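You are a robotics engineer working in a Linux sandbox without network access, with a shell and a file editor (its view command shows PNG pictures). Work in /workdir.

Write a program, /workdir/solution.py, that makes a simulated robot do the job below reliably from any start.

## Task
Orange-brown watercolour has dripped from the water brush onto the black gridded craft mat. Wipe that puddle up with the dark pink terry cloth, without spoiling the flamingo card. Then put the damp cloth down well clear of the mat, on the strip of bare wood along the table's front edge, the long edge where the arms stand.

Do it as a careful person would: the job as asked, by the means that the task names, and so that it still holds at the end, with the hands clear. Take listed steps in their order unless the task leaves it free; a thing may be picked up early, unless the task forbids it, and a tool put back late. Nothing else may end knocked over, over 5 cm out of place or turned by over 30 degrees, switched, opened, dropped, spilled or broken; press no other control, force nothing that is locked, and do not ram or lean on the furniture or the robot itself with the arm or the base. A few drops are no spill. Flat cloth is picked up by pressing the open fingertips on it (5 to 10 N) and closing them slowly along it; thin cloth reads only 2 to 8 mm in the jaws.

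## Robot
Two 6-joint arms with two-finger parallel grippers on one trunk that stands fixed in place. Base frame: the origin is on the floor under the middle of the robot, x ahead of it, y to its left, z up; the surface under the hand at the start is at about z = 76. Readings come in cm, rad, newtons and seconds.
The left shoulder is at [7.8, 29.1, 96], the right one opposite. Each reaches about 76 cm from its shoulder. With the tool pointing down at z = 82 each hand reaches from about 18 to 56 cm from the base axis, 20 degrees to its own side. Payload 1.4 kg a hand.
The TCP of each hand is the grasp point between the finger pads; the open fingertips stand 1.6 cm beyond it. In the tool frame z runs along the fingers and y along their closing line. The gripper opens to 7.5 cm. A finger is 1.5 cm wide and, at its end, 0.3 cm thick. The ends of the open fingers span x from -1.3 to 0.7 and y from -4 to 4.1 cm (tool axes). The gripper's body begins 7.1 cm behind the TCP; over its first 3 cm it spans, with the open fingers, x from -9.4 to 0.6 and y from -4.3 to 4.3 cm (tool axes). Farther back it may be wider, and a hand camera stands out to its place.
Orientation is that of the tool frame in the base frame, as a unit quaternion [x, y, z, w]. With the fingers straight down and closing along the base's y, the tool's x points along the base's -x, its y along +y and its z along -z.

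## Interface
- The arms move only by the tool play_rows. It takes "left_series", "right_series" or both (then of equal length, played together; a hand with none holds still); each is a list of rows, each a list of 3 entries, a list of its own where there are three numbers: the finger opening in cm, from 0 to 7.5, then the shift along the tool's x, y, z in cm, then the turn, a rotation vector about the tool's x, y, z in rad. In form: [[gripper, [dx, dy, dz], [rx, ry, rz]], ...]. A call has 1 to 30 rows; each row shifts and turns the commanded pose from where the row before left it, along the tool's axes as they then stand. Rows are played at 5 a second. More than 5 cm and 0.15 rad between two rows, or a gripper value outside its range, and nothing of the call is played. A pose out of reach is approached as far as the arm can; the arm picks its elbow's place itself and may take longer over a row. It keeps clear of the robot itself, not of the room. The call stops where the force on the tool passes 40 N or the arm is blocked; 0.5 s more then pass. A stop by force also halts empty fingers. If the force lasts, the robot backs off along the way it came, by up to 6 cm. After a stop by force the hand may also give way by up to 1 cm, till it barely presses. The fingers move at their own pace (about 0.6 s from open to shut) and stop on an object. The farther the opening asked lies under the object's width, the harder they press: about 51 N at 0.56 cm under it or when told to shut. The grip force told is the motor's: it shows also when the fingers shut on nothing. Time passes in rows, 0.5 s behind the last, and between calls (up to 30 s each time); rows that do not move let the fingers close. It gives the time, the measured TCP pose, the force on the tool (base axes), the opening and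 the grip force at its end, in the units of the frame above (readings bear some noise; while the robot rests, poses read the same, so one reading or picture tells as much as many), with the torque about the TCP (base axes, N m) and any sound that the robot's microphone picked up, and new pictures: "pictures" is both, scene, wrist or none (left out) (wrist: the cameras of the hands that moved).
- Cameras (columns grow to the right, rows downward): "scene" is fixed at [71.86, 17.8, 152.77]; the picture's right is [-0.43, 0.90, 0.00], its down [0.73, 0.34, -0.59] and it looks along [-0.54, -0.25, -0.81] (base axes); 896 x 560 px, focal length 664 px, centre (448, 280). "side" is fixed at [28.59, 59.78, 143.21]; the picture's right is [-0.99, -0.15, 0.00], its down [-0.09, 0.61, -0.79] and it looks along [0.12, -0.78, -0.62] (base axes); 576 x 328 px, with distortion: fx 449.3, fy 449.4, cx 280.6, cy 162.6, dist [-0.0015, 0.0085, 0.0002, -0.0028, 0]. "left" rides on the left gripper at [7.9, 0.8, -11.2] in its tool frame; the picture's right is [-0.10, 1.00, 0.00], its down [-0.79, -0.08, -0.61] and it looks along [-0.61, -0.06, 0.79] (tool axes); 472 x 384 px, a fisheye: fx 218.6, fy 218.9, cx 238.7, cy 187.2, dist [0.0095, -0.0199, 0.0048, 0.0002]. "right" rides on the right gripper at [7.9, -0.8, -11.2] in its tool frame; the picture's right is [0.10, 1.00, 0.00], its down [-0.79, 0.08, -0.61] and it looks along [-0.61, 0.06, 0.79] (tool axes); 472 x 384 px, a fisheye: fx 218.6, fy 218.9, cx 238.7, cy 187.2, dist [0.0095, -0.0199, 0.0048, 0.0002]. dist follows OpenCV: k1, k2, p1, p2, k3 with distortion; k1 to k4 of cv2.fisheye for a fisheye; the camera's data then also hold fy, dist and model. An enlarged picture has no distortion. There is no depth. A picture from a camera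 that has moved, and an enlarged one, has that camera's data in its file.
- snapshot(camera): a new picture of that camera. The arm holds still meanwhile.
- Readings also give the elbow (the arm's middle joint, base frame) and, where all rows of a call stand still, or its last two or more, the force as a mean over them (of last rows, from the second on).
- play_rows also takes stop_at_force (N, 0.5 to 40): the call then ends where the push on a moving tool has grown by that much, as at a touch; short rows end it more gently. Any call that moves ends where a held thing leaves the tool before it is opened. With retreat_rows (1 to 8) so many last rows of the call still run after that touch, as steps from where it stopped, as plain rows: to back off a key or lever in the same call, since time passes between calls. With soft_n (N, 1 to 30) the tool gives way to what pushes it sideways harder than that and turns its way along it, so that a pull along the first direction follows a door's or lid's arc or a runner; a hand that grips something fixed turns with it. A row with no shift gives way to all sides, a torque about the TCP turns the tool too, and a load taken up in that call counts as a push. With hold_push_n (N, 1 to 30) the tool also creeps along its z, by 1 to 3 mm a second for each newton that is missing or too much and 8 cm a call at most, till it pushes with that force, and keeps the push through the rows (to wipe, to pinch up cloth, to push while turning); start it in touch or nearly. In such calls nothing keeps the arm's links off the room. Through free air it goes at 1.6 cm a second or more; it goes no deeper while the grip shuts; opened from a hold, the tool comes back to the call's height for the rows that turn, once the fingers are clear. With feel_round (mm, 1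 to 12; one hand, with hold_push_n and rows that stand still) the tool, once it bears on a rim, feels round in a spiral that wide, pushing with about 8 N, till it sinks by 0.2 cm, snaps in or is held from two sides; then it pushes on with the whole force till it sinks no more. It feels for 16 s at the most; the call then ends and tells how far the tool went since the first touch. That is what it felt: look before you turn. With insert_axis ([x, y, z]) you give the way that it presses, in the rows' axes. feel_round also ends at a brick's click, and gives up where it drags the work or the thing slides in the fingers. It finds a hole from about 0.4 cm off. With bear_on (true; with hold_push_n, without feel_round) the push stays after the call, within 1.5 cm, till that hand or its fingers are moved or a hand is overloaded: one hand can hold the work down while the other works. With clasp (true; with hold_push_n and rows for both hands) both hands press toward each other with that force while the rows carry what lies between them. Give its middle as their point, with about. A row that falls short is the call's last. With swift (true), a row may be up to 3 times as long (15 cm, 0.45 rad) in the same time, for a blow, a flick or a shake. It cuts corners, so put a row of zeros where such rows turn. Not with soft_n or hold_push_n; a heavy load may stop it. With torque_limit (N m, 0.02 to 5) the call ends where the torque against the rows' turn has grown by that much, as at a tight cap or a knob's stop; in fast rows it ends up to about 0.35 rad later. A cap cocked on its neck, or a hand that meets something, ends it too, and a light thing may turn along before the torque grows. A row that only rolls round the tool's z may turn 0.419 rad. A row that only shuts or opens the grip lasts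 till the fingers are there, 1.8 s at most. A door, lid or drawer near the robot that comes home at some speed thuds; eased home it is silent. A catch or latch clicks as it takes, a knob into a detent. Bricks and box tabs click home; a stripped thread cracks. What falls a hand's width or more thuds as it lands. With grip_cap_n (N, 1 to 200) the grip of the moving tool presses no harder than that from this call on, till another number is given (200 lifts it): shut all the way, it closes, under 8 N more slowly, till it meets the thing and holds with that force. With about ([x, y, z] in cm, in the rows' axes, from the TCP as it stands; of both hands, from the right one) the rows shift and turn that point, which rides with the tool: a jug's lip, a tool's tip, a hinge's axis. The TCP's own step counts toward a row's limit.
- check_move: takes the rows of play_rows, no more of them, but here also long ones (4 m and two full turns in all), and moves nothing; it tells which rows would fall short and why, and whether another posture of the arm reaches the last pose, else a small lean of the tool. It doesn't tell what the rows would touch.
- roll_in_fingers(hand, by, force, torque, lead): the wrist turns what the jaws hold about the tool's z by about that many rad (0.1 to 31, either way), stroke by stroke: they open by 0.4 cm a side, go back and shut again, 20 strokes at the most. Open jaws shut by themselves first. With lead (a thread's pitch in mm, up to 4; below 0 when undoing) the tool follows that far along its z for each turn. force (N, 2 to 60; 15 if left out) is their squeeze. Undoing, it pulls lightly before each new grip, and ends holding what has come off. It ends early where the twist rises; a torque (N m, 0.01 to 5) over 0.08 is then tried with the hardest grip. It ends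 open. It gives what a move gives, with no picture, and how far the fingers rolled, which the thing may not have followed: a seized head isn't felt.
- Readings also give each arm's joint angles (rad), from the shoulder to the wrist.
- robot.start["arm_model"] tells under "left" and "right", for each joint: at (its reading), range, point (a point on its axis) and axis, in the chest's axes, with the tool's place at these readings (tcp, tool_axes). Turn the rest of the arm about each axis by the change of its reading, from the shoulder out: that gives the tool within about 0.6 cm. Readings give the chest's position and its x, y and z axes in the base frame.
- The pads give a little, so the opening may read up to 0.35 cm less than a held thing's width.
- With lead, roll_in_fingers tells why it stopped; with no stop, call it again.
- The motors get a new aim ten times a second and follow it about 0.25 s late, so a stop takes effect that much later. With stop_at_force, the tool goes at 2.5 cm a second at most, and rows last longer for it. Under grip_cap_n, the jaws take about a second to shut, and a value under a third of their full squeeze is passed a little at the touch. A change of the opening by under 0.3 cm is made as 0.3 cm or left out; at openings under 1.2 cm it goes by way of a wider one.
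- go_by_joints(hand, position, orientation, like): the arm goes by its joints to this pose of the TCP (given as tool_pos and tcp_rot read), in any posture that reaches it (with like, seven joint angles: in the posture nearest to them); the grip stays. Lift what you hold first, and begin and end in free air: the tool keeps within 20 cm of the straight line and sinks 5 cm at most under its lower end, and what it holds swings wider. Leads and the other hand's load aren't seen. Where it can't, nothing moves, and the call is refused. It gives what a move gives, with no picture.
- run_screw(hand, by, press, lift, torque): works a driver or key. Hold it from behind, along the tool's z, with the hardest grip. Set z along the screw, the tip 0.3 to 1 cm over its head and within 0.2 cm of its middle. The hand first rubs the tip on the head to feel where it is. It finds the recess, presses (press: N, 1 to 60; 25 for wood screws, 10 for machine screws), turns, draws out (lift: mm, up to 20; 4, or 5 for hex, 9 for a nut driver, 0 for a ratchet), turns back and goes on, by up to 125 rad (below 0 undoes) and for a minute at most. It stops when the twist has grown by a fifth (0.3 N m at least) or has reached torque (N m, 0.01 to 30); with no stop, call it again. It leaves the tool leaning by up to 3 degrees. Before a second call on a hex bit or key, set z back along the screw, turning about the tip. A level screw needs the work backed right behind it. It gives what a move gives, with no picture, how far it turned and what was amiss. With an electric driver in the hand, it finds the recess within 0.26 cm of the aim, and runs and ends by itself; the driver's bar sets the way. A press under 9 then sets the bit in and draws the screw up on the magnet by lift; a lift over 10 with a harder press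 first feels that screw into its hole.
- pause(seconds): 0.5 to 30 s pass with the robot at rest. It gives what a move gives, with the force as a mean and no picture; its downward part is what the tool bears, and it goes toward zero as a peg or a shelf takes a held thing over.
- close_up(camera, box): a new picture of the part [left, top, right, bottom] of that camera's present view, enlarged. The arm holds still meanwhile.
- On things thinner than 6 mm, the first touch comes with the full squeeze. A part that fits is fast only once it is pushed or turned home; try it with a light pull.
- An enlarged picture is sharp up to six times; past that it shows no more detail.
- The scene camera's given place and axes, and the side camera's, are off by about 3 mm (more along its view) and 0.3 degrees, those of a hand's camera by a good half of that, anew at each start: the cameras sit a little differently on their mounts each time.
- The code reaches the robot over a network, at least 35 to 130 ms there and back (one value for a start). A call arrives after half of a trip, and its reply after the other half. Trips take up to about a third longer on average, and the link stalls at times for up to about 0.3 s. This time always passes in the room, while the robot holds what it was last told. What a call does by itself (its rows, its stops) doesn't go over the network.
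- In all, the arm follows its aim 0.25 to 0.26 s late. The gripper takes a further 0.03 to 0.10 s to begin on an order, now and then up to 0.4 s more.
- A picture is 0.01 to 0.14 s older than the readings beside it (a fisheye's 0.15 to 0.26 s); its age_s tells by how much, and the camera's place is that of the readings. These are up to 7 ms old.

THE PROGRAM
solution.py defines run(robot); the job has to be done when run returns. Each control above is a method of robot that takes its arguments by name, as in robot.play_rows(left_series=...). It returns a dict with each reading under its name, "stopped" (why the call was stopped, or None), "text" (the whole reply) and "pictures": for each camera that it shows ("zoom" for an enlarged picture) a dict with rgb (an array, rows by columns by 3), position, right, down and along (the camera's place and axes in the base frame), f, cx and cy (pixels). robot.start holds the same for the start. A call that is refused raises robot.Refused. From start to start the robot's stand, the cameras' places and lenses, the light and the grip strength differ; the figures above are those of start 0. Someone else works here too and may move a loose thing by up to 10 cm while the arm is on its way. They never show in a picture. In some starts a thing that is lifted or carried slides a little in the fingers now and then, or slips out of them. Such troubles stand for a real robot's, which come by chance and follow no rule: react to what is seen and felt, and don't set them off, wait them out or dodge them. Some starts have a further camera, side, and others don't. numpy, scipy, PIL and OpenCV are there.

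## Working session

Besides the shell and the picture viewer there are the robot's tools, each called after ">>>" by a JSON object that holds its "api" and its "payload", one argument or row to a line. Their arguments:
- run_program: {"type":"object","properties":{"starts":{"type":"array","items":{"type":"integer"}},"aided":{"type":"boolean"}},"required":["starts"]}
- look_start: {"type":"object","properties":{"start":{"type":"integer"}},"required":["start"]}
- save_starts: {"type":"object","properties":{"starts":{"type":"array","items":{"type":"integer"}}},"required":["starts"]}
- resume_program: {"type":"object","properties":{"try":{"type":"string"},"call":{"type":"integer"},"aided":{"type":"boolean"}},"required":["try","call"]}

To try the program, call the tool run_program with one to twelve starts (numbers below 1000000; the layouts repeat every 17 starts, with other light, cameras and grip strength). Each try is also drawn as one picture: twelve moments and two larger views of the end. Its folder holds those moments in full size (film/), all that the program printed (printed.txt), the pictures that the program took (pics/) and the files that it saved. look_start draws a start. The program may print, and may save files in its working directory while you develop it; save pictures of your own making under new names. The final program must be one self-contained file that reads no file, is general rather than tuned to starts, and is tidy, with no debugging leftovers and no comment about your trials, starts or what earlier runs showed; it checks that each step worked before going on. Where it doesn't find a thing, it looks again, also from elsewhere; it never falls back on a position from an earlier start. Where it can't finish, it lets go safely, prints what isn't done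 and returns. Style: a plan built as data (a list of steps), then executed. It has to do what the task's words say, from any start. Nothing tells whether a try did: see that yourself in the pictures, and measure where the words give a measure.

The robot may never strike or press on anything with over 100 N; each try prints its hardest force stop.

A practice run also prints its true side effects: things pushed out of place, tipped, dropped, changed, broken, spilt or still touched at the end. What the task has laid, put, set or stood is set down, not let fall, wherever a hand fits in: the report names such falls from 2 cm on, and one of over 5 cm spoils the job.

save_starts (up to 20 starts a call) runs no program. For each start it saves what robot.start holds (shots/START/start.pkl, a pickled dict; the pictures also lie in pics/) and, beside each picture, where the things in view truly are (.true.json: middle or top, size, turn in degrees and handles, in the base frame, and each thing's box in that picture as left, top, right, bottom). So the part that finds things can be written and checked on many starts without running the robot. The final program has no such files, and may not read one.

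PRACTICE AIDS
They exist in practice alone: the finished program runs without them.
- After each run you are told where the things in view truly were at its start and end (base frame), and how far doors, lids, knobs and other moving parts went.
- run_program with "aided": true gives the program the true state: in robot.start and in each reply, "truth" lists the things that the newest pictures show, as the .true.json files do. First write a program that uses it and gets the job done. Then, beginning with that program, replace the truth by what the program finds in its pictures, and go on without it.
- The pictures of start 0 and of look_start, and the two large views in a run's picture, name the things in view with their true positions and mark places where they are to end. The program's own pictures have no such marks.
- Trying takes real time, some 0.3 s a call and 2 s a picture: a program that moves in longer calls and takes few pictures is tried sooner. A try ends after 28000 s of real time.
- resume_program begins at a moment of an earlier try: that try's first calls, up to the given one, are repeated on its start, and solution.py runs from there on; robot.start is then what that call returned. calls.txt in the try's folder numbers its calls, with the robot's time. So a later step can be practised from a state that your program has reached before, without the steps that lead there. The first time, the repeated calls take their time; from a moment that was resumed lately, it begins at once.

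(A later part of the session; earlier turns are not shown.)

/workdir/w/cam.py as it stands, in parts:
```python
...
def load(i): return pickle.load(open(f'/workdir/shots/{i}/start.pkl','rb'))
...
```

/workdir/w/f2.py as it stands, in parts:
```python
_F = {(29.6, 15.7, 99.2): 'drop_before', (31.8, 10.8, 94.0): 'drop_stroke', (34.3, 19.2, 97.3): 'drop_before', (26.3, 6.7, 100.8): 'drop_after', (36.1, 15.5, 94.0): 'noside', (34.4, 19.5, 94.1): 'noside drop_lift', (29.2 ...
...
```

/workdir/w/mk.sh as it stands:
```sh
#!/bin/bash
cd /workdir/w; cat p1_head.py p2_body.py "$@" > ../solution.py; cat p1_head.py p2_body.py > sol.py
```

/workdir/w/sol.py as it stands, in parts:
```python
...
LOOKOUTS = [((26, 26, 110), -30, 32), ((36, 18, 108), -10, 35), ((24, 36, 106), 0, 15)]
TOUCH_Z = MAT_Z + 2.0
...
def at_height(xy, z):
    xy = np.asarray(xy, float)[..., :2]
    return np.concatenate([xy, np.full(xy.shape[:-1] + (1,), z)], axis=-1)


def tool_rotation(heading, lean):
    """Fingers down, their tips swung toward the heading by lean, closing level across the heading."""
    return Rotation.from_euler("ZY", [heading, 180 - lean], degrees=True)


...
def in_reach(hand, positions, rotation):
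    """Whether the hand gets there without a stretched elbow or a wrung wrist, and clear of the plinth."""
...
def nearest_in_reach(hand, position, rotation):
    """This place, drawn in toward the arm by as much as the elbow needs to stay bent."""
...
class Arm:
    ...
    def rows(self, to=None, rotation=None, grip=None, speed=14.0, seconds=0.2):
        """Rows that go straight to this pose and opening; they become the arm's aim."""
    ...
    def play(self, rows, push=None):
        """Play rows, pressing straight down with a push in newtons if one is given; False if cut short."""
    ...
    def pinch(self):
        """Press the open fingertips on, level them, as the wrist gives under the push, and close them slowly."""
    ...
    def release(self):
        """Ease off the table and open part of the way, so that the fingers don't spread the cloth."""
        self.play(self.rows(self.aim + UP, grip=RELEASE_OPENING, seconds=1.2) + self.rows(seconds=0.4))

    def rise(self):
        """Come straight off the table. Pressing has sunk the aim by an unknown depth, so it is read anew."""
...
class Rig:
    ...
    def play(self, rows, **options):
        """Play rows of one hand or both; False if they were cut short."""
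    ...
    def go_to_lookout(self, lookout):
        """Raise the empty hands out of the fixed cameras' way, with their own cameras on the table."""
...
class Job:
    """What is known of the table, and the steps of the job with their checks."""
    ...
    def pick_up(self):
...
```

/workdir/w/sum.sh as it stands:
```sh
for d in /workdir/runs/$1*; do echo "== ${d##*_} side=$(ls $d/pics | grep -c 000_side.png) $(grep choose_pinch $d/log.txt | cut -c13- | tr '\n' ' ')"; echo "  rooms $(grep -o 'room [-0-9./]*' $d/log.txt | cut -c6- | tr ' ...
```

>>> {"api": "run_program", "payload": {
  "starts": [0,1,2,4,5,6,7,8],
  "aided": true
}}

```text
start 0: the program ran to its end; ended at 147 s after 138 calls; force stops 0; side effects: none; picture: runs/013_start0/film.png
truly, at the start (base frame, cm): terry cloth middle [54.4, -1.8, 77.2], its own corners [[55.6, 7.7, 76.8], [52.9, -6.9, 76.8], [53.1, -15.2, 77.2], [50.5, 5.9, 78.1]], 52% lying open; table front strip top [22.5, 8.0, 76.0], turned -90.0 degrees; blank white card middle [41.7, -11.6, 76.5], its own corners [[37.5, -17.2, 76.5], [45.7, -17.3, 76.5], [45.9, -6.0, 76.5], [37.7, -5.9, 76.5]], 100% lying open; water brush middle [41.4, 13.1, 77.2], turned 147.0 degrees; sponge middle [43.0, -27.5, 77.6]; brush head middle [47.0, 17.2, 77.2], turned 151.0 degrees; pen cap middle [44.6, 25.0, 77.1], turned -103.0 degrees; pen cap middle [45.6, 26.1, 77.1], turned 74.0 degrees; pen cap middle [43.6, 29.6, 77.1], turned -105.0 degrees; pen cap middle [46.0, 27.5, 77.1], turned -95.0 degrees; pen cap middle [45.3, 30.4, 77.1], turned 72.0 degrees; melon brush pen middle [49.9, 23.6, 77.0], turned -103.0 degrees; flamingo card middle [51.9, 15.2, 76.5], its own corners [[45.7, 18.5, 76.5], [46.8, 10.4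, 76.5], [58.0, 11.9, 76.5], [56.9, 20.0, 76.5]], 100% lying open; harbour brush pen middle [48.9, 28.0, 77.0], turned -105.0 degrees; rosehip brush pen middle [51.0, 24.7, 77.0], turned 74.0 degrees; foxglove brush pen middle [51.3, 26.0, 77.0], turned -95.0 degrees
truly, at the end (base frame, cm): terry cloth middle [23.9, 7.8, 77.9], its own corners [[20.3, 13.2, 76.3], [23.0, 5.9, 76.3], [21.4, -0.9, 77.0], [18.7, 10.3, 78.3]], 31% lying open; table front strip top [22.5, 8.0, 76.0], turned -90.0 degrees; sponge middle [43.0, -27.5, 77.6]; pen cap middle [43.6, 29.6, 77.1], turned -105.0 degrees; pen cap middle [44.6, 25.0, 77.1], turned -103.0 degrees; pen cap middle [45.6, 26.1, 77.1], turned 74.0 degrees; pen cap middle [45.3, 30.4, 77.1], turned 72.0 degrees; pen cap middle [46.0, 27.5, 77.1], turned -95.0 degrees; water brush middle [41.4, 13.1, 77.2], turned 147.0 degrees; blank white card middle [41.7, -11.6, 76.5], its own corners [[37.5, -17.2, 76.5], [45.7, -17.3, 76.5], [45.9, -6.0, 76.5], [37.7, -5.9, 76.5]], 100% lying open; brush head middle [47.0, 17.2, 77.2], turned 151.0 degrees; harbour brush pen middle [48.9, 28.0, 77.0], turned -105.0 degrees; melon brush pen middle [49.9, 23.6, 77.0], turned -103.0 degrees; lagoon brush pen middle [50.6, 28.8, 77.0], turned 72.0 degrees; blue card middle [43.5, 43.5, 76.0], its own corners [[37.6, 47.2, 76.0], [38.1, 39.0, 76.0], [49.4, 39.8, 76.0], [48.9, 48.0, 76.0]], 100% lying open; rosehip brush pen middle [51.0, 24.7, 77.0], turned 74.0 degrees
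fault drop_before
The cloth slipped out of the fingers.
Done.

start 1: the program ran to its end; ended at 108 s after 104 calls; force stops 0; side effects: none; picture: runs/013_start1/film.png
truly, at the start (base frame, cm): terry cloth middle [54.4, -6.8, 77.2], its own corners [[55.6, 2.7, 76.8], [52.9, -11.9, 76.8], [53.1, -20.2, 77.2], [50.4, 0.9, 78.1]], 52% lying open; table front strip top [22.5, 3.0, 76.0], turned -90.0 degrees; water brush middle [41.4, 8.1, 77.2], turned 147.0 degrees; blank white card middle [41.7, -16.6, 76.5], its own corners [[37.5, -22.2, 76.5], [45.7, -22.3, 76.5], [45.9, -11.0, 76.5], [37.7, -10.9, 76.5]], 100% lying open; brush head middle [47.0, 12.2, 77.2], turned 151.0 degrees; pen cap middle [44.6, 20.0, 77.1], turned -103.0 degrees; pen cap middle [45.6, 21.1, 77.1], turned 74.0 degrees; sponge middle [43.0, -32.5, 77.6]; pen cap middle [43.6, 24.6, 77.1], turned -105.0 degrees; pen cap middle [46.0, 22.5, 77.1], turned -95.0 degrees; pen cap middle [45.3, 25.4, 77.1], turned 72.0 degrees; flamingo card middle [51.9, 10.2, 76.5], its own corners [[45.7, 13.5, 76.5], [46.8, 5.4, 76.5], [58.0, 6.9, 76.5], [56.9, 15.0, 76.5]], 100% lying open; melon brush pen middle [49.9, 18.6, 77.0], turned -103.0 degrees; harbour brush pen middle [48.9, 23.0, 77.0], turned -105.0 degrees; rosehip brush pen middle [50.9, 19.7, 77.0], turned 74.0 degrees; foxglove brush pen middle [51.3, 21.0, 77.0], turned -95.0 degrees
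truly, at the end (base frame, cm): terry cloth middle [23.9, 4.1, 77.7], its own corners [[20.8, 11.8, 76.3], [23.4, -0.9, 76.3], [30.2, -5.7, 76.9], [17.1, 6.2, 77.9]], 34% lying open; table front strip top [22.5, 3.0, 76.0], turned -90.0 degrees; sponge middle [43.0, -32.5, 77.6]; pen cap middle [43.6, 24.6, 77.1], turned -105.0 degrees; blank white card middle [41.7, -16.6, 76.5], its own corners [[37.5, -22.2, 76.5], [45.7, -22.3, 76.5], [45.9, -11.0, 76.5], [37.7, -10.9, 76.5]], 100% lying open; pen cap middle [45.3, 25.4, 77.1], turned 72.0 degrees; pen cap middle [44.6, 20.0, 77.1], turned -103.0 degrees; pen cap middle [45.6, 21.1, 77.1], turned 74.0 degrees; pen cap middle [46.0, 22.5, 77.1], turned -95.0 degrees; blue card middle [43.5, 38.5, 76.0], its own corners [[37.6, 42.2, 76.0], [38.1, 34.0, 76.0], [49.4, 34.8, 76.0], [48.9, 43.0, 76.0]], 100% lying open; water brush middle [41.4, 8.1, 77.2], turned 147.0 degrees; harbour brush pen middle [48.9, 23.0, 77.0], turned -105.0 degrees; brush head middle [47.0, 12.2, 77.2], turned 151.0 degrees; lagoon brush pen middle [50.6, 23.8, 77.0], turned 72.0 degrees; melon brush pen middle [49.9, 18.6, 77.0], turned -103.0 degrees; rosehip brush pen middle [50.9, 19.7, 77.0], turned 74.0 degrees
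fault drop_stroke
The cloth slipped out of the fingers.
Done.

start 2: the program ran to its end; ended at 99 s after 94 calls; force stops 0; side effects: none; picture: runs/013_start2/film.png
truly, at the start (base frame, cm): terry cloth middle [59.4, -1.8, 77.2], its own corners [[60.6, 7.7, 76.8], [57.9, -6.9, 76.8], [58.1, -15.2, 77.2], [55.5, 5.9, 78.1]], 52% lying open; table front strip top [27.5, 8.0, 76.0], turned -90.0 degrees; water brush middle [46.4, 13.1, 77.2], turned 147.0 degrees; blank white card middle [46.7, -11.6, 76.5], its own corners [[42.5, -17.2, 76.5], [50.7, -17.3, 76.5], [50.9, -6.0, 76.5], [42.7, -5.9, 76.5]], 100% lying open; pen cap middle [49.6, 25.0, 77.1], turned -103.0 degrees; brush head middle [52.0, 17.2, 77.2], turned 151.0 degrees; pen cap middle [48.6, 29.6, 77.1], turned -105.0 degrees; pen cap middle [50.6, 26.1, 77.1], turned 74.0 degrees; pen cap middle [51.0, 27.5, 77.1], turned -95.0 degrees; pen cap middle [50.3, 30.4, 77.1], turned 72.0 degrees; sponge middle [48.0, -27.5, 77.6]; melon brush pen middle [54.9, 23.6, 77.0], turned -103.0 degrees; harbour brush pen middle [53.9, 28.0, 77.0], turned -105.0 degrees; rosehip brush pen middle [56.0, 24.7, 77.0], turned 74.0 degrees; flamingo card middle [56.9, 15.2, 76.5], its own corners [[50.7, 18.5, 76.5], [51.8, 10.3, 76.5], [63.0, 11.9, 76.5], [61.9, 20.0, 76.5]], 100% lying open; foxglove brush pen middle [56.3, 26.0, 77.0], turned -95.0 degrees
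truly, at the end (base frame, cm): terry cloth middle [27.3, 8.5, 78.0], its own corners [[21.4, 15.0, 77.0], [24.7, 7.9, 76.3], [23.0, 1.1, 76.3], [23.5, 15.4, 78.4]], 32% lying open; table front strip top [27.5, 8.0, 76.0], turned -90.0 degrees; sponge middle [48.0, -27.5, 77.6]; pen cap middle [48.6, 29.6, 77.1], turned -105.0 degrees; pen cap middle [49.6, 25.0, 77.1], turned -103.0 degrees; water brush middle [46.4, 13.1, 77.2], turned 147.0 degrees; blank white card middle [46.7, -11.6, 76.5], its own corners [[42.5, -17.2, 76.5], [50.7, -17.3, 76.5], [50.9, -6.0, 76.5], [42.7, -5.9, 76.5]], 100% lying open; pen cap middle [50.6, 26.1, 77.1], turned 74.0 degrees; pen cap middle [50.3, 30.4, 77.1], turned 72.0 degrees; pen cap middle [51.0, 27.5, 77.1], turned -95.0 degrees; brush head middle [52.0, 17.2, 77.2], turned 151.0 degrees; harbour brush pen middle [53.9, 28.0, 77.0], turned -105.0 degrees; blue card middle [48.5, 43.5, 76.0], its own corners [[42.6, 47.2, 76.0], [43.1, 39.0, 76.0], [54.4, 39.8, 76.0], [53.9, 48.0, 76.0]], 100% lying open; melon brush pen middle [54.9, 23.6, 77.0], turned -103.0 degrees
fault drop_before
The cloth slipped out of the fingers.
Done.

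start 4: the program ran to its end; ended at 134 s after 130 calls; force stops 0; side effects: none; picture: runs/013_start4/film.png
truly, at the start (base frame, cm): terry cloth middle [54.4, -6.8, 77.2], its own corners [[55.6, 2.7, 76.8], [52.9, -11.9, 76.8], [53.1, -20.2, 77.2], [50.4, 0.9, 78.1]], 52% lying open; table front strip top [22.5, 3.0, 76.0], turned -90.0 degrees; blank white card middle [41.7, -16.6, 76.5], its own corners [[37.5, -22.2, 76.5], [45.7, -22.3, 76.5], [45.9, -11.0, 76.5], [37.7, -10.9, 76.5]], 100% lying open; water brush middle [41.4, 8.1, 77.2], turned 147.0 degrees; sponge middle [43.0, -32.5, 77.6]; brush head middle [47.0, 12.2, 77.2], turned 151.0 degrees; pen cap middle [44.6, 20.0, 77.1], turned -103.0 degrees; pen cap middle [45.6, 21.1, 77.1], turned 74.0 degrees; pen cap middle [43.6, 24.6, 77.1], turned -105.0 degrees; pen cap middle [46.0, 22.5, 77.1], turned -95.0 degrees; flamingo card middle [51.9, 10.2, 76.5], its own corners [[45.7, 13.5, 76.5], [46.8, 5.4, 76.5], [58.0, 6.9, 76.5], [56.9, 15.0, 76.5]], 100% lying open; pen cap middle [45.3, 25.4, 77.1], turned 72.0 degrees; melon brush pen middle [49.9, 18.6, 77.0], turned -103.0 degrees; ink mixing dish middle [55.5, -28.5, 77.3], turned -90.0 degrees; harbour brush pen middle [48.9, 23.0, 77.0], turned -105.0 degrees; rosehip brush pen middle [50.9, 19.7, 77.0], turned 74.0 degrees
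truly, at the end (base frame, cm): terry cloth middle [23.7, 3.7, 78.1], its own corners [[16.1, 12.0, 76.3], [25.1, 1.1, 76.2], [20.5, -1.0, 76.3], [19.0, 8.4, 79.3]], 30% lying open; table front strip top [22.5, 3.0, 76.0], turned -90.0 degrees; sponge middle [43.0, -32.5, 77.6]; pen cap middle [43.6, 24.6, 77.1], turned -105.0 degrees; pen cap middle [45.3, 25.4, 77.1], turned 72.0 degrees; blank white card middle [41.7, -16.6, 76.5], its own corners [[37.5, -22.2, 76.5], [45.7, -22.3, 76.5], [45.9, -11.0, 76.5], [37.7, -10.9, 76.5]], 100% lying open; pen cap middle [44.6, 20.0, 77.1], turned -103.0 degrees; pen cap middle [45.6, 21.1, 77.1], turned 74.0 degrees; pen cap middle [46.0, 22.5, 77.1], turned -95.0 degrees; blue card middle [43.5, 38.5, 76.0], its own corners [[37.6, 42.2, 76.0], [38.1, 34.0, 76.0], [49.4, 34.8, 76.0], [48.9, 43.0, 76.0]], 100% lying open; water brush middle [41.4, 8.1, 77.2], turned 147.0 degrees; harbour brush pen middle [48.9, 23.0, 77.0], turned -105.0 degrees; brush head middle [47.0, 12.2, 77.2], turned 151.0 degrees; lagoon brush pen middle [50.6, 23.8, 77.0], turned 72.0 degrees; melon brush pen middle [49.9, 18.6, 77.0], turned -103.0 degrees; rosehip brush pen middle [50.9, 19.7, 77.0], turned 74.0 degrees
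fault drop_after
The cloth slipped out of the fingers.
Done.

start 5: the program ran to its end; ended at 82 s after 62 calls; force stops 0; side effects: none; picture: runs/013_start5/film.png
truly, at the start (base frame, cm): terry cloth middle [59.4, -1.8, 77.2], its own corners [[60.6, 7.7, 76.8], [57.9, -6.9, 76.8], [58.1, -15.2, 77.2], [55.5, 5.9, 78.1]], 52% lying open; table front strip top [27.5, 8.0, 76.0], turned -90.0 degrees; water brush middle [46.4, 13.1, 77.2], turned 147.0 degrees; brush head middle [52.0, 17.2, 77.2], turned 151.0 degrees; pen cap middle [49.6, 25.0, 77.1], turned -103.0 degrees; pen cap middle [50.6, 26.1, 77.1], turned 74.0 degrees; pen cap middle [48.6, 29.6, 77.1], turned -105.0 degrees; pen cap middle [51.0, 27.5, 77.1], turned -95.0 degrees; pen cap middle [50.3, 30.4, 77.1], turned 72.0 degrees; flamingo card middle [56.9, 15.2, 76.5], its own corners [[50.7, 18.5, 76.5], [51.8, 10.3, 76.5], [63.0, 11.9, 76.5], [61.9, 20.0, 76.5]], 100% lying open; melon brush pen middle [54.9, 23.6, 77.0], turned -103.0 degrees; harbour brush pen middle [53.9, 28.0, 77.0], turned -105.0 degrees; rosehip brush pen middle [56.0, 24.7, 77.0], turned 74.0 degrees; foxglove brush pen middle [56.3, 26.0, 77.0], turned -95.0 degrees; lagoon brush pen middle [55.6, 28.7, 77.0], turned 72.0 degrees; glass craft mat middle [60.0, 7.9, 76.2], turned -90.0 degrees
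truly, at the end (base frame, cm): terry cloth middle [26.7, 8.2, 78.1], its own corners [[23.2, 13.0, 76.3], [23.9, 5.8, 76.3], [24.4, -0.4, 76.5], [23.3, 8.7, 77.7]], 28% lying open; table front strip top [27.5, 8.0, 76.0], turned -90.0 degrees; sponge middle [48.0, -27.5, 77.6]; pen cap middle [48.6, 29.6, 77.1], turned -105.0 degrees; pen cap middle [49.6, 25.0, 77.1], turned -103.0 degrees; water brush middle [46.4, 13.1, 77.2], turned 147.0 degrees; pen cap middle [50.6, 26.1, 77.1], turned 74.0 degrees; blank white card middle [46.7, -11.6, 76.5], its own corners [[42.5, -17.2, 76.5], [50.7, -17.3, 76.5], [50.9, -6.0, 76.5], [42.7, -5.9, 76.5]], 100% lying open; pen cap middle [50.3, 30.4, 77.1], turned 72.0 degrees; pen cap middle [51.0, 27.5, 77.1], turned -95.0 degrees; brush head middle [52.0, 17.2, 77.2], turned 151.0 degrees; harbour brush pen middle [53.9, 28.0, 77.0], turned -105.0 degrees
truly, parts that move: heat tool switch slides from 0 (shut) to 8 (open) mm: 0 at the start, 0 to 0 on the way, 0 at the end
fault noside
Done.

start 6: the program ran to its end; ended at 109 s after 74 calls; force stops 0; side effects: none; picture: runs/013_start6/film.png
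truly, at the start (base frame, cm): terry cloth middle [54.4, -1.8, 77.2], its own corners [[55.6, 7.7, 76.8], [52.9, -6.9, 76.8], [53.1, -15.2, 77.2], [50.5, 5.9, 78.1]], 52% lying open; table front strip top [22.5, 8.0, 76.0], turned -90.0 degrees; water brush middle [41.4, 13.1, 77.2], turned 147.0 degrees; pen cap middle [44.6, 25.0, 77.1], turned -103.0 degrees; brush head middle [47.0, 17.2, 77.2], turned 151.0 degrees; pen cap middle [45.6, 26.1, 77.1], turned 74.0 degrees; pen cap middle [43.6, 29.6, 77.1], turned -105.0 degrees; pen cap middle [46.0, 27.5, 77.1], turned -95.0 degrees; pen cap middle [45.3, 30.4, 77.1], turned 72.0 degrees; melon brush pen middle [49.9, 23.6, 77.0], turned -103.0 degrees; harbour brush pen middle [48.9, 28.0, 77.0], turned -105.0 degrees; rosehip brush pen middle [51.0, 24.7, 77.0], turned 74.0 degrees; flamingo card middle [51.9, 15.2, 76.5], its own corners [[45.7, 18.5, 76.5], [46.8, 10.4, 76.5], [58.0, 11.9, 76.5], [56.9, 20.0, 76.5]], 100% lying open; foxglove brush pen middle [51.3, 26.0, 77.0], turned -95.0 degrees; lagoon brush pen middle [50.6, 28.8, 77.0], turned 72.0 degrees; blank white card middle [41.7, -11.6, 76.5], its own corners [[37.5, -17.2, 76.5], [45.7, -17.3, 76.5], [45.9, -6.0, 76.5], [37.7, -5.9, 76.5]], 100% lying open
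truly, at the end (base frame, cm): terry cloth middle [23.6, 9.7, 78.1], its own corners [[21.3, 15.4, 76.3], [22.7, 7.5, 76.2], [20.2, 3.3, 76.4], [18.6, 15.6, 78.5]], 27% lying open; table front strip top [22.5, 8.0, 76.0], turned -90.0 degrees; sponge middle [43.0, -27.5, 77.6]; pen cap middle [43.6, 29.6, 77.1], turned -105.0 degrees; pen cap middle [44.6, 25.0, 77.1], turned -103.0 degrees; pen cap middle [45.6, 26.1, 77.1], turned 74.0 degrees; water brush middle [41.4, 13.1, 77.2], turned 147.0 degrees; pen cap middle [45.3, 30.4, 77.1], turned 72.0 degrees; pen cap middle [46.0, 27.5, 77.1], turned -95.0 degrees; blank white card middle [41.7, -11.6, 76.5], its own corners [[37.5, -17.2, 76.5], [45.7, -17.3, 76.5], [45.9, -6.0, 76.5], [37.7, -5.9, 76.5]], 100% lying open; brush head middle [47.0, 17.2, 77.2], turned 151.0 degrees; harbour brush pen middle [48.9, 28.0, 77.0], turned -105.0 degrees; melon brush pen middle [49.9, 23.6, 77.0], turned -103.0 degrees; lagoon brush pen middle [50.6, 28.8, 77.0], turned 72.0 degrees; rosehip brush pen middle [51.0, 24.7, 77.0], turned 74.0 degrees; foxglove brush pen middle [51.3, 26.0, 77.0], turned -95.0 degrees
fault noside drop_lift
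The cloth slipped out of the fingers.
Done.

start 7: the program crashed; ended at 44 s after 19 calls; force stops 0; side effects: terry cloth is still touched; terry cloth was laid on the spill, not wiped over it; picture: runs/013_start7/film.png
truly, at the start (base frame, cm): terry cloth middle [54.4, -6.8, 77.2], its own corners [[55.6, 2.7, 76.8], [52.9, -11.9, 76.8], [53.1, -20.2, 77.2], [50.4, 0.9, 78.1]], 52% lying open; table front strip top [22.5, 3.0, 76.0], turned -90.0 degrees; water brush middle [41.4, 8.1, 77.2], turned 147.0 degrees; brush head middle [47.0, 12.2, 77.2], turned 151.0 degrees; pen cap middle [44.6, 20.0, 77.1], turned -103.0 degrees; pen cap middle [45.6, 21.1, 77.1], turned 74.0 degrees; blank white card middle [41.7, -16.6, 76.5], its own corners [[37.5, -22.2, 76.5], [45.7, -22.3, 76.5], [45.9, -11.0, 76.5], [37.7, -10.9, 76.5]], 100% lying open; pen cap middle [43.6, 24.6, 77.1], turned -105.0 degrees; pen cap middle [46.0, 22.5, 77.1], turned -95.0 degrees; flamingo card middle [51.9, 10.2, 76.5], its own corners [[45.7, 13.5, 76.5], [46.8, 5.4, 76.5], [58.0, 6.9, 76.5], [56.9, 15.0, 76.5]], 100% lying open; pen cap middle [45.3, 25.4, 77.1], turned 72.0 degrees; melon brush pen middle [49.9, 18.6, 77.0], turned -103.0 degrees; harbour brush pen middle [48.9, 23.0, 77.0], turned -105.0 degrees; rosehip brush pen middle [50.9, 19.7, 77.0], turned 74.0 degrees; foxglove brush pen middle [51.3, 21.0, 77.0], turned -95.0 degrees; lagoon brush pen middle [50.6, 23.8, 77.0], turned 72.0 degrees
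truly, at the end (base frame, cm): terry cloth middle [57.3, -10.5, 79.7], its own corners [[61.2, -3.3, 76.8], [54.5, -15.7, 79.8], [51.2, -19.7, 76.9], [56.1, -3.6, 79.5]], 30% lying open; table front strip top [22.5, 3.0, 76.0], turned -90.0 degrees; glass craft mat middle [55.0, 2.9, 76.2], turned -90.0 degrees; blank white card middle [41.7, -16.6, 76.5], its own corners [[37.5, -22.2, 76.5], [45.7, -22.3, 76.5], [45.9, -11.0, 76.5], [37.7, -10.9, 76.5]], 100% lying open; ink mixing dish middle [55.5, -28.5, 77.3], turned -90.0 degrees; bead dish middle [79.0, -9.0, 77.6], turned -90.0 degrees; flamingo card middle [51.9, 10.2, 76.5], its own corners [[45.7, 13.5, 76.5], [46.8, 5.4, 76.5], [58.0, 6.9, 76.5], [56.9, 15.0, 76.5]], 100% lying open; water brush middle [41.4, 8.1, 77.2], turned 147.0 degrees; brush head middle [47.0, 12.2, 77.2], turned 151.0 degrees; sponge middle [43.0, -32.5, 77.6]; heat tool middle [72.5, -33.0, 78.7], turned 0.0 degrees; melon brush pen middle [49.9, 18.6, 77.0], turned -103.0 degrees; heat tool cord middle [85.1, -22.7, 76.7]; rosehip brush pen middle [50.9, 19.7, 77.0], turned 74.0 degrees; dial middle [88.0, -3.0, 80.8], turned to 0.0 degrees (shut 0.0, open 355.0); kitchen timer middle [88.0, -3.0, 77.7], turned -90.0 degrees
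truly, parts that move: dial turns from 0 (shut) to 355 (open) degrees: 0 at the start, 0 to 0 on the way, 0 at the end
fault displace
Traceback (most recent call last):
  File "solution.py", line 969, in run
    j.arm.move(j.arm.aim + [7, -6, -1], level_turn(-35) * j.arm.aim_rotation, speed=5); j.arm.play(j.arm.rows(at_height(j.arm.aim, TOUCH_Z), speed=7)); j.arm.release(); j.arm.rise(); j.rig.go_to_lookout(LOOKOUTS[0])
    ~~~~~~~~~~^^^^^^^^^^^^^^^^^^^^^^^^^^^^^^^^^^^^^^^^^^^^^^^^^^^^^^^^^^^^^^^^^^^^^^^^
  File "solution.py", line 491, in move
    raise CannotFinish(f"the {self.hand} hand does not get to {np.round(to)}")
<run_path>.CannotFinish: the right hand does not get to [ 60. -13.  82.]

start 8: the program ran to its end; ended at 114 s after 87 calls; force stops 0; side effects: none; picture: runs/013_start8/film.png
truly, at the start (base frame, cm): terry cloth middle [59.4, -1.8, 77.2], its own corners [[60.6, 7.7, 76.8], [57.9, -6.9, 76.8], [58.1, -15.2, 77.2], [55.5, 5.9, 78.1]], 52% lying open; table front strip top [27.5, 8.0, 76.0], turned -90.0 degrees; blank white card middle [46.7, -11.6, 76.5], its own corners [[42.5, -17.2, 76.5], [50.7, -17.3, 76.5], [50.9, -6.0, 76.5], [42.7, -5.9, 76.5]], 100% lying open; sponge middle [48.0, -27.5, 77.6]; water brush middle [46.4, 13.1, 77.2], turned 147.0 degrees; brush head middle [52.0, 17.2, 77.2], turned 151.0 degrees; pen cap middle [49.6, 25.0, 77.1], turned -103.0 degrees; ink mixing dish middle [60.5, -23.5, 77.3], turned -90.0 degrees; pen cap middle [48.6, 29.6, 77.1], turned -105.0 degrees; pen cap middle [50.6, 26.1, 77.1], turned 74.0 degrees; pen cap middle [51.0, 27.5, 77.1], turned -95.0 degrees; pen cap middle [50.3, 30.4, 77.1], turned 72.0 degrees; melon brush pen middle [54.9, 23.6, 77.0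], turned -103.0 degrees; harbour brush pen middle [53.9, 28.0, 77.0], turned -105.0 degrees; flamingo card middle [56.9, 15.2, 76.5], its own corners [[50.7, 18.5, 76.5], [51.8, 10.3, 76.5], [63.0, 11.9, 76.5], [61.9, 20.0, 76.5]], 100% lying open; rosehip brush pen middle [56.0, 24.7, 77.0], turned 74.0 degrees
truly, at the end (base frame, cm): terry cloth middle [25.8, 8.1, 77.9], its own corners [[23.5, 12.2, 76.3], [20.9, 2.3, 76.4], [27.4, -3.2, 77.3], [21.6, 12.7, 78.3]], 35% lying open; table front strip top [27.5, 8.0, 76.0], turned -90.0 degrees; sponge middle [48.0, -27.5, 77.6]; pen cap middle [48.6, 29.6, 77.1], turned -105.0 degrees; pen cap middle [49.6, 25.0, 77.1], turned -103.0 degrees; water brush middle [46.4, 13.1, 77.2], turned 147.0 degrees; pen cap middle [50.6, 26.1, 77.1], turned 74.0 degrees; pen cap middle [50.3, 30.4, 77.1], turned 72.0 degrees; blank white card middle [46.7, -11.6, 76.5], its own corners [[42.5, -17.2, 76.5], [50.7, -17.3, 76.5], [50.9, -6.0, 76.5], [42.7, -5.9, 76.5]], 100% lying open; pen cap middle [51.0, 27.5, 77.1], turned -95.0 degrees; brush head middle [52.0, 17.2, 77.2], turned 151.0 degrees; harbour brush pen middle [53.9, 28.0, 77.0], turned -105.0 degrees; blue card middle [48.5, 43.5, 76.0], its own corners [[42.6, 47.2, 76.0], [43.1, 39.0, 76.0], [54.4, 39.8, 76.0], [53.9, 48.0, 76.0]], 100% lying open; melon brush pen middle [54.9, 23.6, 77.0], turned -103.0 degrees
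fault drop_stroke noside
The cloth slipped out of the fingers.
Done.
```

```bash
cd /workdir/w; grep -v "cloth \[" ../runs/013_start7/log.txt | cut -c1-330; bash sum.sh 013 | grep -v "n=10" | sed 's/np.float64//g' | cut -c1-250
```

```text
choose_pinch ['right', array([54. , -6.5]), 80, 20, np.float64(0.6316149545697556)]
== start0 side=1  ['right', array([54.5, -1.5]), 85, 32, (-1.1809991536102302)]  ['right', array([45.5, -0.5]), -35, 12, (13.292590622563637)] 
  rooms -4.0/6.2/7.2 0.8/5.0/6.0 0.5/4.4/5.0 2.1/4.4/3.8 2.5/2.4/3.2 2.7/3.7/5.1 1.5/3.5/4.0 3.1/3.8/5.0 0.3/3.0/4.0 2.0/3.1/2.8 0.5/5.0/3.9 2.6/5.0/3.8 2.2/2.8/2.9 2.1/5.5/4.5 1.8/3.9/4.4 2.8/5.0/4.2 
  stain max 0.033 [5.7, 1.4, 0.2, 0.0, 0.0] seen 185.8125
  stain max 0.024 [1.4, 0.2, 0.0, 0.0, 0.0] seen 185.8125
  27.3 r n=23 push=5 pos=[55.23, -0.24, 78.78] F=[-0.9, 1.3, 7.8] op=0.85 gf=34.5  
  55.6 r n=23 push=5 pos=[46.77, 0.56, 78.63] F=[0.5, 0.4, 8.2] op=1.12 gf=51.0  
== start1 side=1  ['right', array([54., -7.]), 85, 24, (0.2886631418661807)]  ['right', array([45.5, -3.5]), -45, 12, (15.0)] 
  rooms -2.0/5.6/5.0 -0.2/5.2/4.0 -1.2/6.7/5.6 2.1/5.0/4.0 0.8/4.0/2.8 2.0/4.4/4.5 1.2/3.5/3.8 1.5/4.6/4.9 1.2/3.2/3.8 2.0/3.8/4.3 
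  stain max 0.005 [0.0, 0.0, 0.0, 0.0, 0.0] seen 174.75
  18.4 r n=23 push=5 pos=[54.37, -5.98, 78.44] F=[1.5, 0.4, 8.9] op=0.84 gf=28.6  
  57.1 r n=23 push=5 pos=[47.19, -2.15, 78.64] F=[-1.7, -1.6, 7.1] op=0.92 gf=52.6  
== start2 side=1  ['right', array([59.5, -1.5]), 55, 36, (14.380538142972199)]  ['right', array([49. ,  0.5]), 10, 16, (-8.702450263050693)] 
  rooms 4.0/6.9/5.5 2.2/4.0/4.2 3.7/4.5/3.6 3.0/3.3/3.8 1.6/6.4/6.0 1.5/5.0/5.8 2.8/5.2/4.6 3.2/3.2/3.8 
  stain max 0.006 [0.0, 0.0, 0.0, 0.0, 0.0] seen 180.9375
  18.3 r n=23 push=5 pos=[60.99, -0.2, 78.84] F=[4.6, 1.7, 7.7] op=0.84 gf=38.1  
  46.4 r n=23 push=5 pos=[50.23, 1.21, 78.81] F=[2.2, 2.2, 8.5] op=1.13 gf=56.9  
== start4 side=1  ['right', array([54. , -6.5]), 85, 24, (-0.6002110163506345)]  ['right', array([46. , -2.5]), -10, 12, (1.0301323264216933)] 
  rooms 3.6/2.2/3.0 2.0/2.8/3.8 1.1/3.8/3.7 1.0/3.0/4.0 1.0/4.1/4.5 1.2/2.6/3.7 1.0/4.1/4.6 1.5/2.2/3.3 3.4/2.9/3.8 2.0/2.7/3.5 0.8/4.5/4.5 2.0/3.2/3.8 1.2/4.2/4.2 2.2/3.6/3.5 2.1/2.9/3.8 2.0/4.3/3.8 
  stain max 0.005 [0.0, 0.0, 0.0, 0.0, 0.0] seen 187.625
  23.9 r n=23 push=5 pos=[54.36, -5.43, 78.39] F=[0.4, -0.8, 8.4] op=0.85 gf=24.1  
  80.6 r n=23 push=5 pos=[46.48, -2.33, 78.56] F=[0.2, -1.2, 9.0] op=0.82 gf=54.4  
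== start5 side=1  ['right', array([59.5, -2.5]), 60, 36, (12.863948436826092)] 
  rooms 0.2/2.8/4.9 2.2/3.5/4.8 2.0/6.1/3.8 1.2/3.8/5.4 1.0/6.6/5.0 1.5/3.8/5.2 2.2/5.4/3.5 1.8/3.5/4.9 
  stain max 0.010 [0.2, 0.0, 0.0, 0.0, 0.0] seen 196.3125
  28.8 r n=23 push=5 pos=[61.39, -0.84, 78.27] F=[4.3, 0.1, 7.8] op=0.81 gf=44.8  
== start6 side=1  ['right', array([54.5, -2. ]), 85, 32, (-0.5616666335795273)]  ['right', array([53.5, -1.5]), 85, 28, (-1.0758992184295124)] 
  rooms -0.5/4.2/3.7 1.2/3.7/3.0 1.2/5.4/3.5 1.8/3.7/3.7 1.8/4.8/5.0 1.9/5.1/4.6 1.8/5.3/5.0 2.7/4.7/3.8 
  stain max 0.013 [1.6, 0.0, 0.0, 0.0, 0.0] seen 196.8125
  23.9 r n=23 push=5 pos=[54.96, -0.34, 78.1] F=[1.9, 0.1, 9.2] op=0.8 gf=23.6  
  52.4 r n=23 push=5 pos=[54.63, -0.43, 78.1] F=[2.6, 0.5, 6.9] op=0.77 gf=31.5  
== start7 side=1  ['right', array([54. , -6.5]), 80, 20, (0.6316149545697556)] 
  rooms 
== start8 side=1  ['right', array([59. , -1.5]), 60, 36, (11.50265712633535)]  ['right', array([50.5,  1. ]), 5, 20, (0.507868489759602)] 
  rooms -2.5/0.9/2.8 1.8/1.5/2.8 -3.5/3.3/4.8 0.5/1.6/2.8 1.2/3.9/2.8 0.2/2.4/3.0 1.0/4.3/2.3 0.8/2.4/2.5 1.0/3.9/2.1 0.2/1.9/3.2 
  stain max 0.018 [4.1, 0.0, 0.0, 0.0, 0.0] seen 179.75
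  27.2 r n=23 push=5 pos=[60.6, -0.1, 78.32] F=[3.5, 1.1, 7.9] op=0.83 gf=37.5  
  65.9 r n=23 push=5 pos=[51.5, 2.5, 78.56] F=[-2.2, -2.3, 7.2] op=1.06 gf=45.1  
```

```bash
cd /workdir; cat runs/013_start7/calls.txt | tail -7; cat > solution.py <<'EOF'
def run(robot):
    print(robot.start['stopped']); print('\n'.join(l for l in robot.start['text'].split('\n') if not l.startswith(('left','chest'))))
EOF
```

```text
13 7.2 s snapshot
14 8.7 s play_rows
15 11.3 s play_rows
16 38.9 s play_rows
17 40.5 s play_rows
18 42.5 s play_rows
19 43.5 s play_rows
```

>>> {"api": "resume_program", "payload": {
  "try": "013_start7",
  "call": 18,
  "aided": true
}}

```text
start 7: the program ran to its end; ended at 43 s after 0 calls; force stops 0; side effects: terry cloth is still touched; terry cloth was laid on the spill, not wiped over it; picture: runs/014_start7/film.png
truly, at the start (base frame, cm): terry cloth middle [54.4, -6.8, 77.2], its own corners [[55.6, 2.7, 76.8], [52.9, -11.9, 76.8], [53.1, -20.2, 77.2], [50.4, 0.9, 78.1]], 52% lying open; table front strip top [22.5, 3.0, 76.0], turned -90.0 degrees; water brush middle [41.4, 8.1, 77.2], turned 147.0 degrees; brush head middle [47.0, 12.2, 77.2], turned 151.0 degrees; pen cap middle [44.6, 20.0, 77.1], turned -103.0 degrees; pen cap middle [45.6, 21.1, 77.1], turned 74.0 degrees; blank white card middle [41.7, -16.6, 76.5], its own corners [[37.5, -22.2, 76.5], [45.7, -22.3, 76.5], [45.9, -11.0, 76.5], [37.7, -10.9, 76.5]], 100% lying open; pen cap middle [43.6, 24.6, 77.1], turned -105.0 degrees; pen cap middle [46.0, 22.5, 77.1], turned -95.0 degrees; flamingo card middle [51.9, 10.2, 76.5], its own corners [[45.7, 13.5, 76.5], [46.8, 5.4, 76.5], [58.0, 6.9, 76.5], [56.9, 15.0, 76.5]], 100% lying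 open; pen cap middle [45.3, 25.4, 77.1], turned 72.0 degrees; melon brush pen middle [49.9, 18.6, 77.0], turned -103.0 degrees; harbour brush pen middle [48.9, 23.0, 77.0], turned -105.0 degrees; rosehip brush pen middle [50.9, 19.7, 77.0], turned 74.0 degrees; foxglove brush pen middle [51.3, 21.0, 77.0], turned -95.0 degrees; lagoon brush pen middle [50.6, 23.8, 77.0], turned 72.0 degrees
truly, at the end (base frame, cm): terry cloth middle [57.1, -9.7, 80.2], its own corners [[60.3, -2.6, 76.8], [54.5, -15.0, 80.2], [51.3, -18.7, 77.0], [55.4, -3.0, 80.2]], 29% lying open; table front strip top [22.5, 3.0, 76.0], turned -90.0 degrees; glass craft mat middle [55.0, 2.9, 76.2], turned -90.0 degrees; blank white card middle [41.7, -16.6, 76.5], its own corners [[37.5, -22.2, 76.5], [45.7, -22.3, 76.5], [45.9, -11.0, 76.5], [37.7, -10.9, 76.5]], 100% lying open; ink mixing dish middle [55.5, -28.5, 77.3], turned -90.0 degrees; flamingo card middle [51.9, 10.2, 76.5], its own corners [[45.7, 13.5, 76.5], [46.8, 5.4, 76.5], [58.0, 6.9, 76.5], [56.9, 15.0, 76.5]], 100% lying open; bead dish middle [79.0, -9.0, 77.6], turned -90.0 degrees; water brush middle [41.4, 8.1, 77.2], turned 147.0 degrees; brush head middle [47.0, 12.2, 77.2], turned 151.0 degrees; sponge middle [43.0, -32.5, 77.6]; heat tool middle [72.5, -33.0, 78.7], turned 0.0 degrees; melon brush pen middle [49.9, 18.6, 77.0], turned -103.0 degrees; rosehip brush pen middle [50.9, 19.7, 77.0], turned 74.0 degrees; heat tool cord middle [85.1, -22.7, 76.7]; foxglove brush pen middle [51.3, 21.0, 77.0], turned -95.0 degrees; dial middle [88.0, -3.0, 80.8], turned to 0.0 degrees (shut 0.0, open 355.0)
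truly, parts that move: dial turns from 0 (shut) to 355 (open) degrees: 0 at the start, 0 to 0 on the way, 0 at the end
None
t: 42.5
right_tool_pos: [57.54, -9.77, 83.33]
right_tcp_rot: [-0.493, 0.851, 0.105, 0.151]
right_wrist_force: [-3.0, -1.1, 0.9]
right_moment: [-0.02, -0.07, 0.22]
right_opening: 0.82
right_grasp_force: 41.1
right_joint angles: [0.346, 1.304, 0.0, 0.323, 1.246, 1.312, -0.67]
right_elbow: [31.91, -20.7, 103.01]
right hand out of reach, approached as far as the arm can: row 7 (row 7: the arm can't take that pose from this posture; short by 0.9 cm and 0.052 rad)
right joints allow a turn about the tool's z of: [0.0, -1.396]
```

```bash
cd /workdir/w; ./mk.sh
```

```text
(no output)
```

```bash
cd /workdir/w; python3 - <<'EOF'
import pickle
from sol import *
print(in_reach('right',np.array([60.,-13,82]),tool_rotation(45,20)))
faults={7:(7,-5,-30),9:(9,0,-40),11:(6,-3,-30),10:(4,-8,0)}
keys={tuple(round(v,1) for v in pickle.load(open(f'../shots/{n}/start.pkl','rb'))['left_tool_pos']):f for n,f in faults.items()}
open('f3.py','w').write('_F = %r\n'%keys+'''
_run2 = run
def run(robot):
    p = np.array(robot.start['left_tool_pos']); f = _F[min(_F, key=lambda k: np.linalg.norm(p - k))]; print('fault', f)
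    fc = Job.find_cloth
    def stale(j):
        Job.find_cloth = fc; cloth = fc(j); latest = j.latest; things = j.things
        lift = Job.lift; Job.lift = lambda s: None; j.pick_up(); Job.lift = lift
        rot = tool_rotation(j.pinch.heading + f[2], 44); a = j.arm
        a.play(a.rows(nearest_in_reach(a.hand, at_height(j.pinch.place + f[:2], TOUCH_Z + 2), rot), rot, speed=4))
        a.play(a.rows(at_height(a.aim, TOUCH_Z), speed=7)); a.release(); a.rise(); j.rig.go_to_lookout(LOOKOUTS[0])
        j.latest, j.things = latest, things
        return cloth
    Job.find_cloth = stale
    _run2(robot)
''')
EOF
./mk.sh dbg.py f3.py; python3 -c "import ast;ast.parse(open('/workdir/solution.py').read())"
```

```text
False
```

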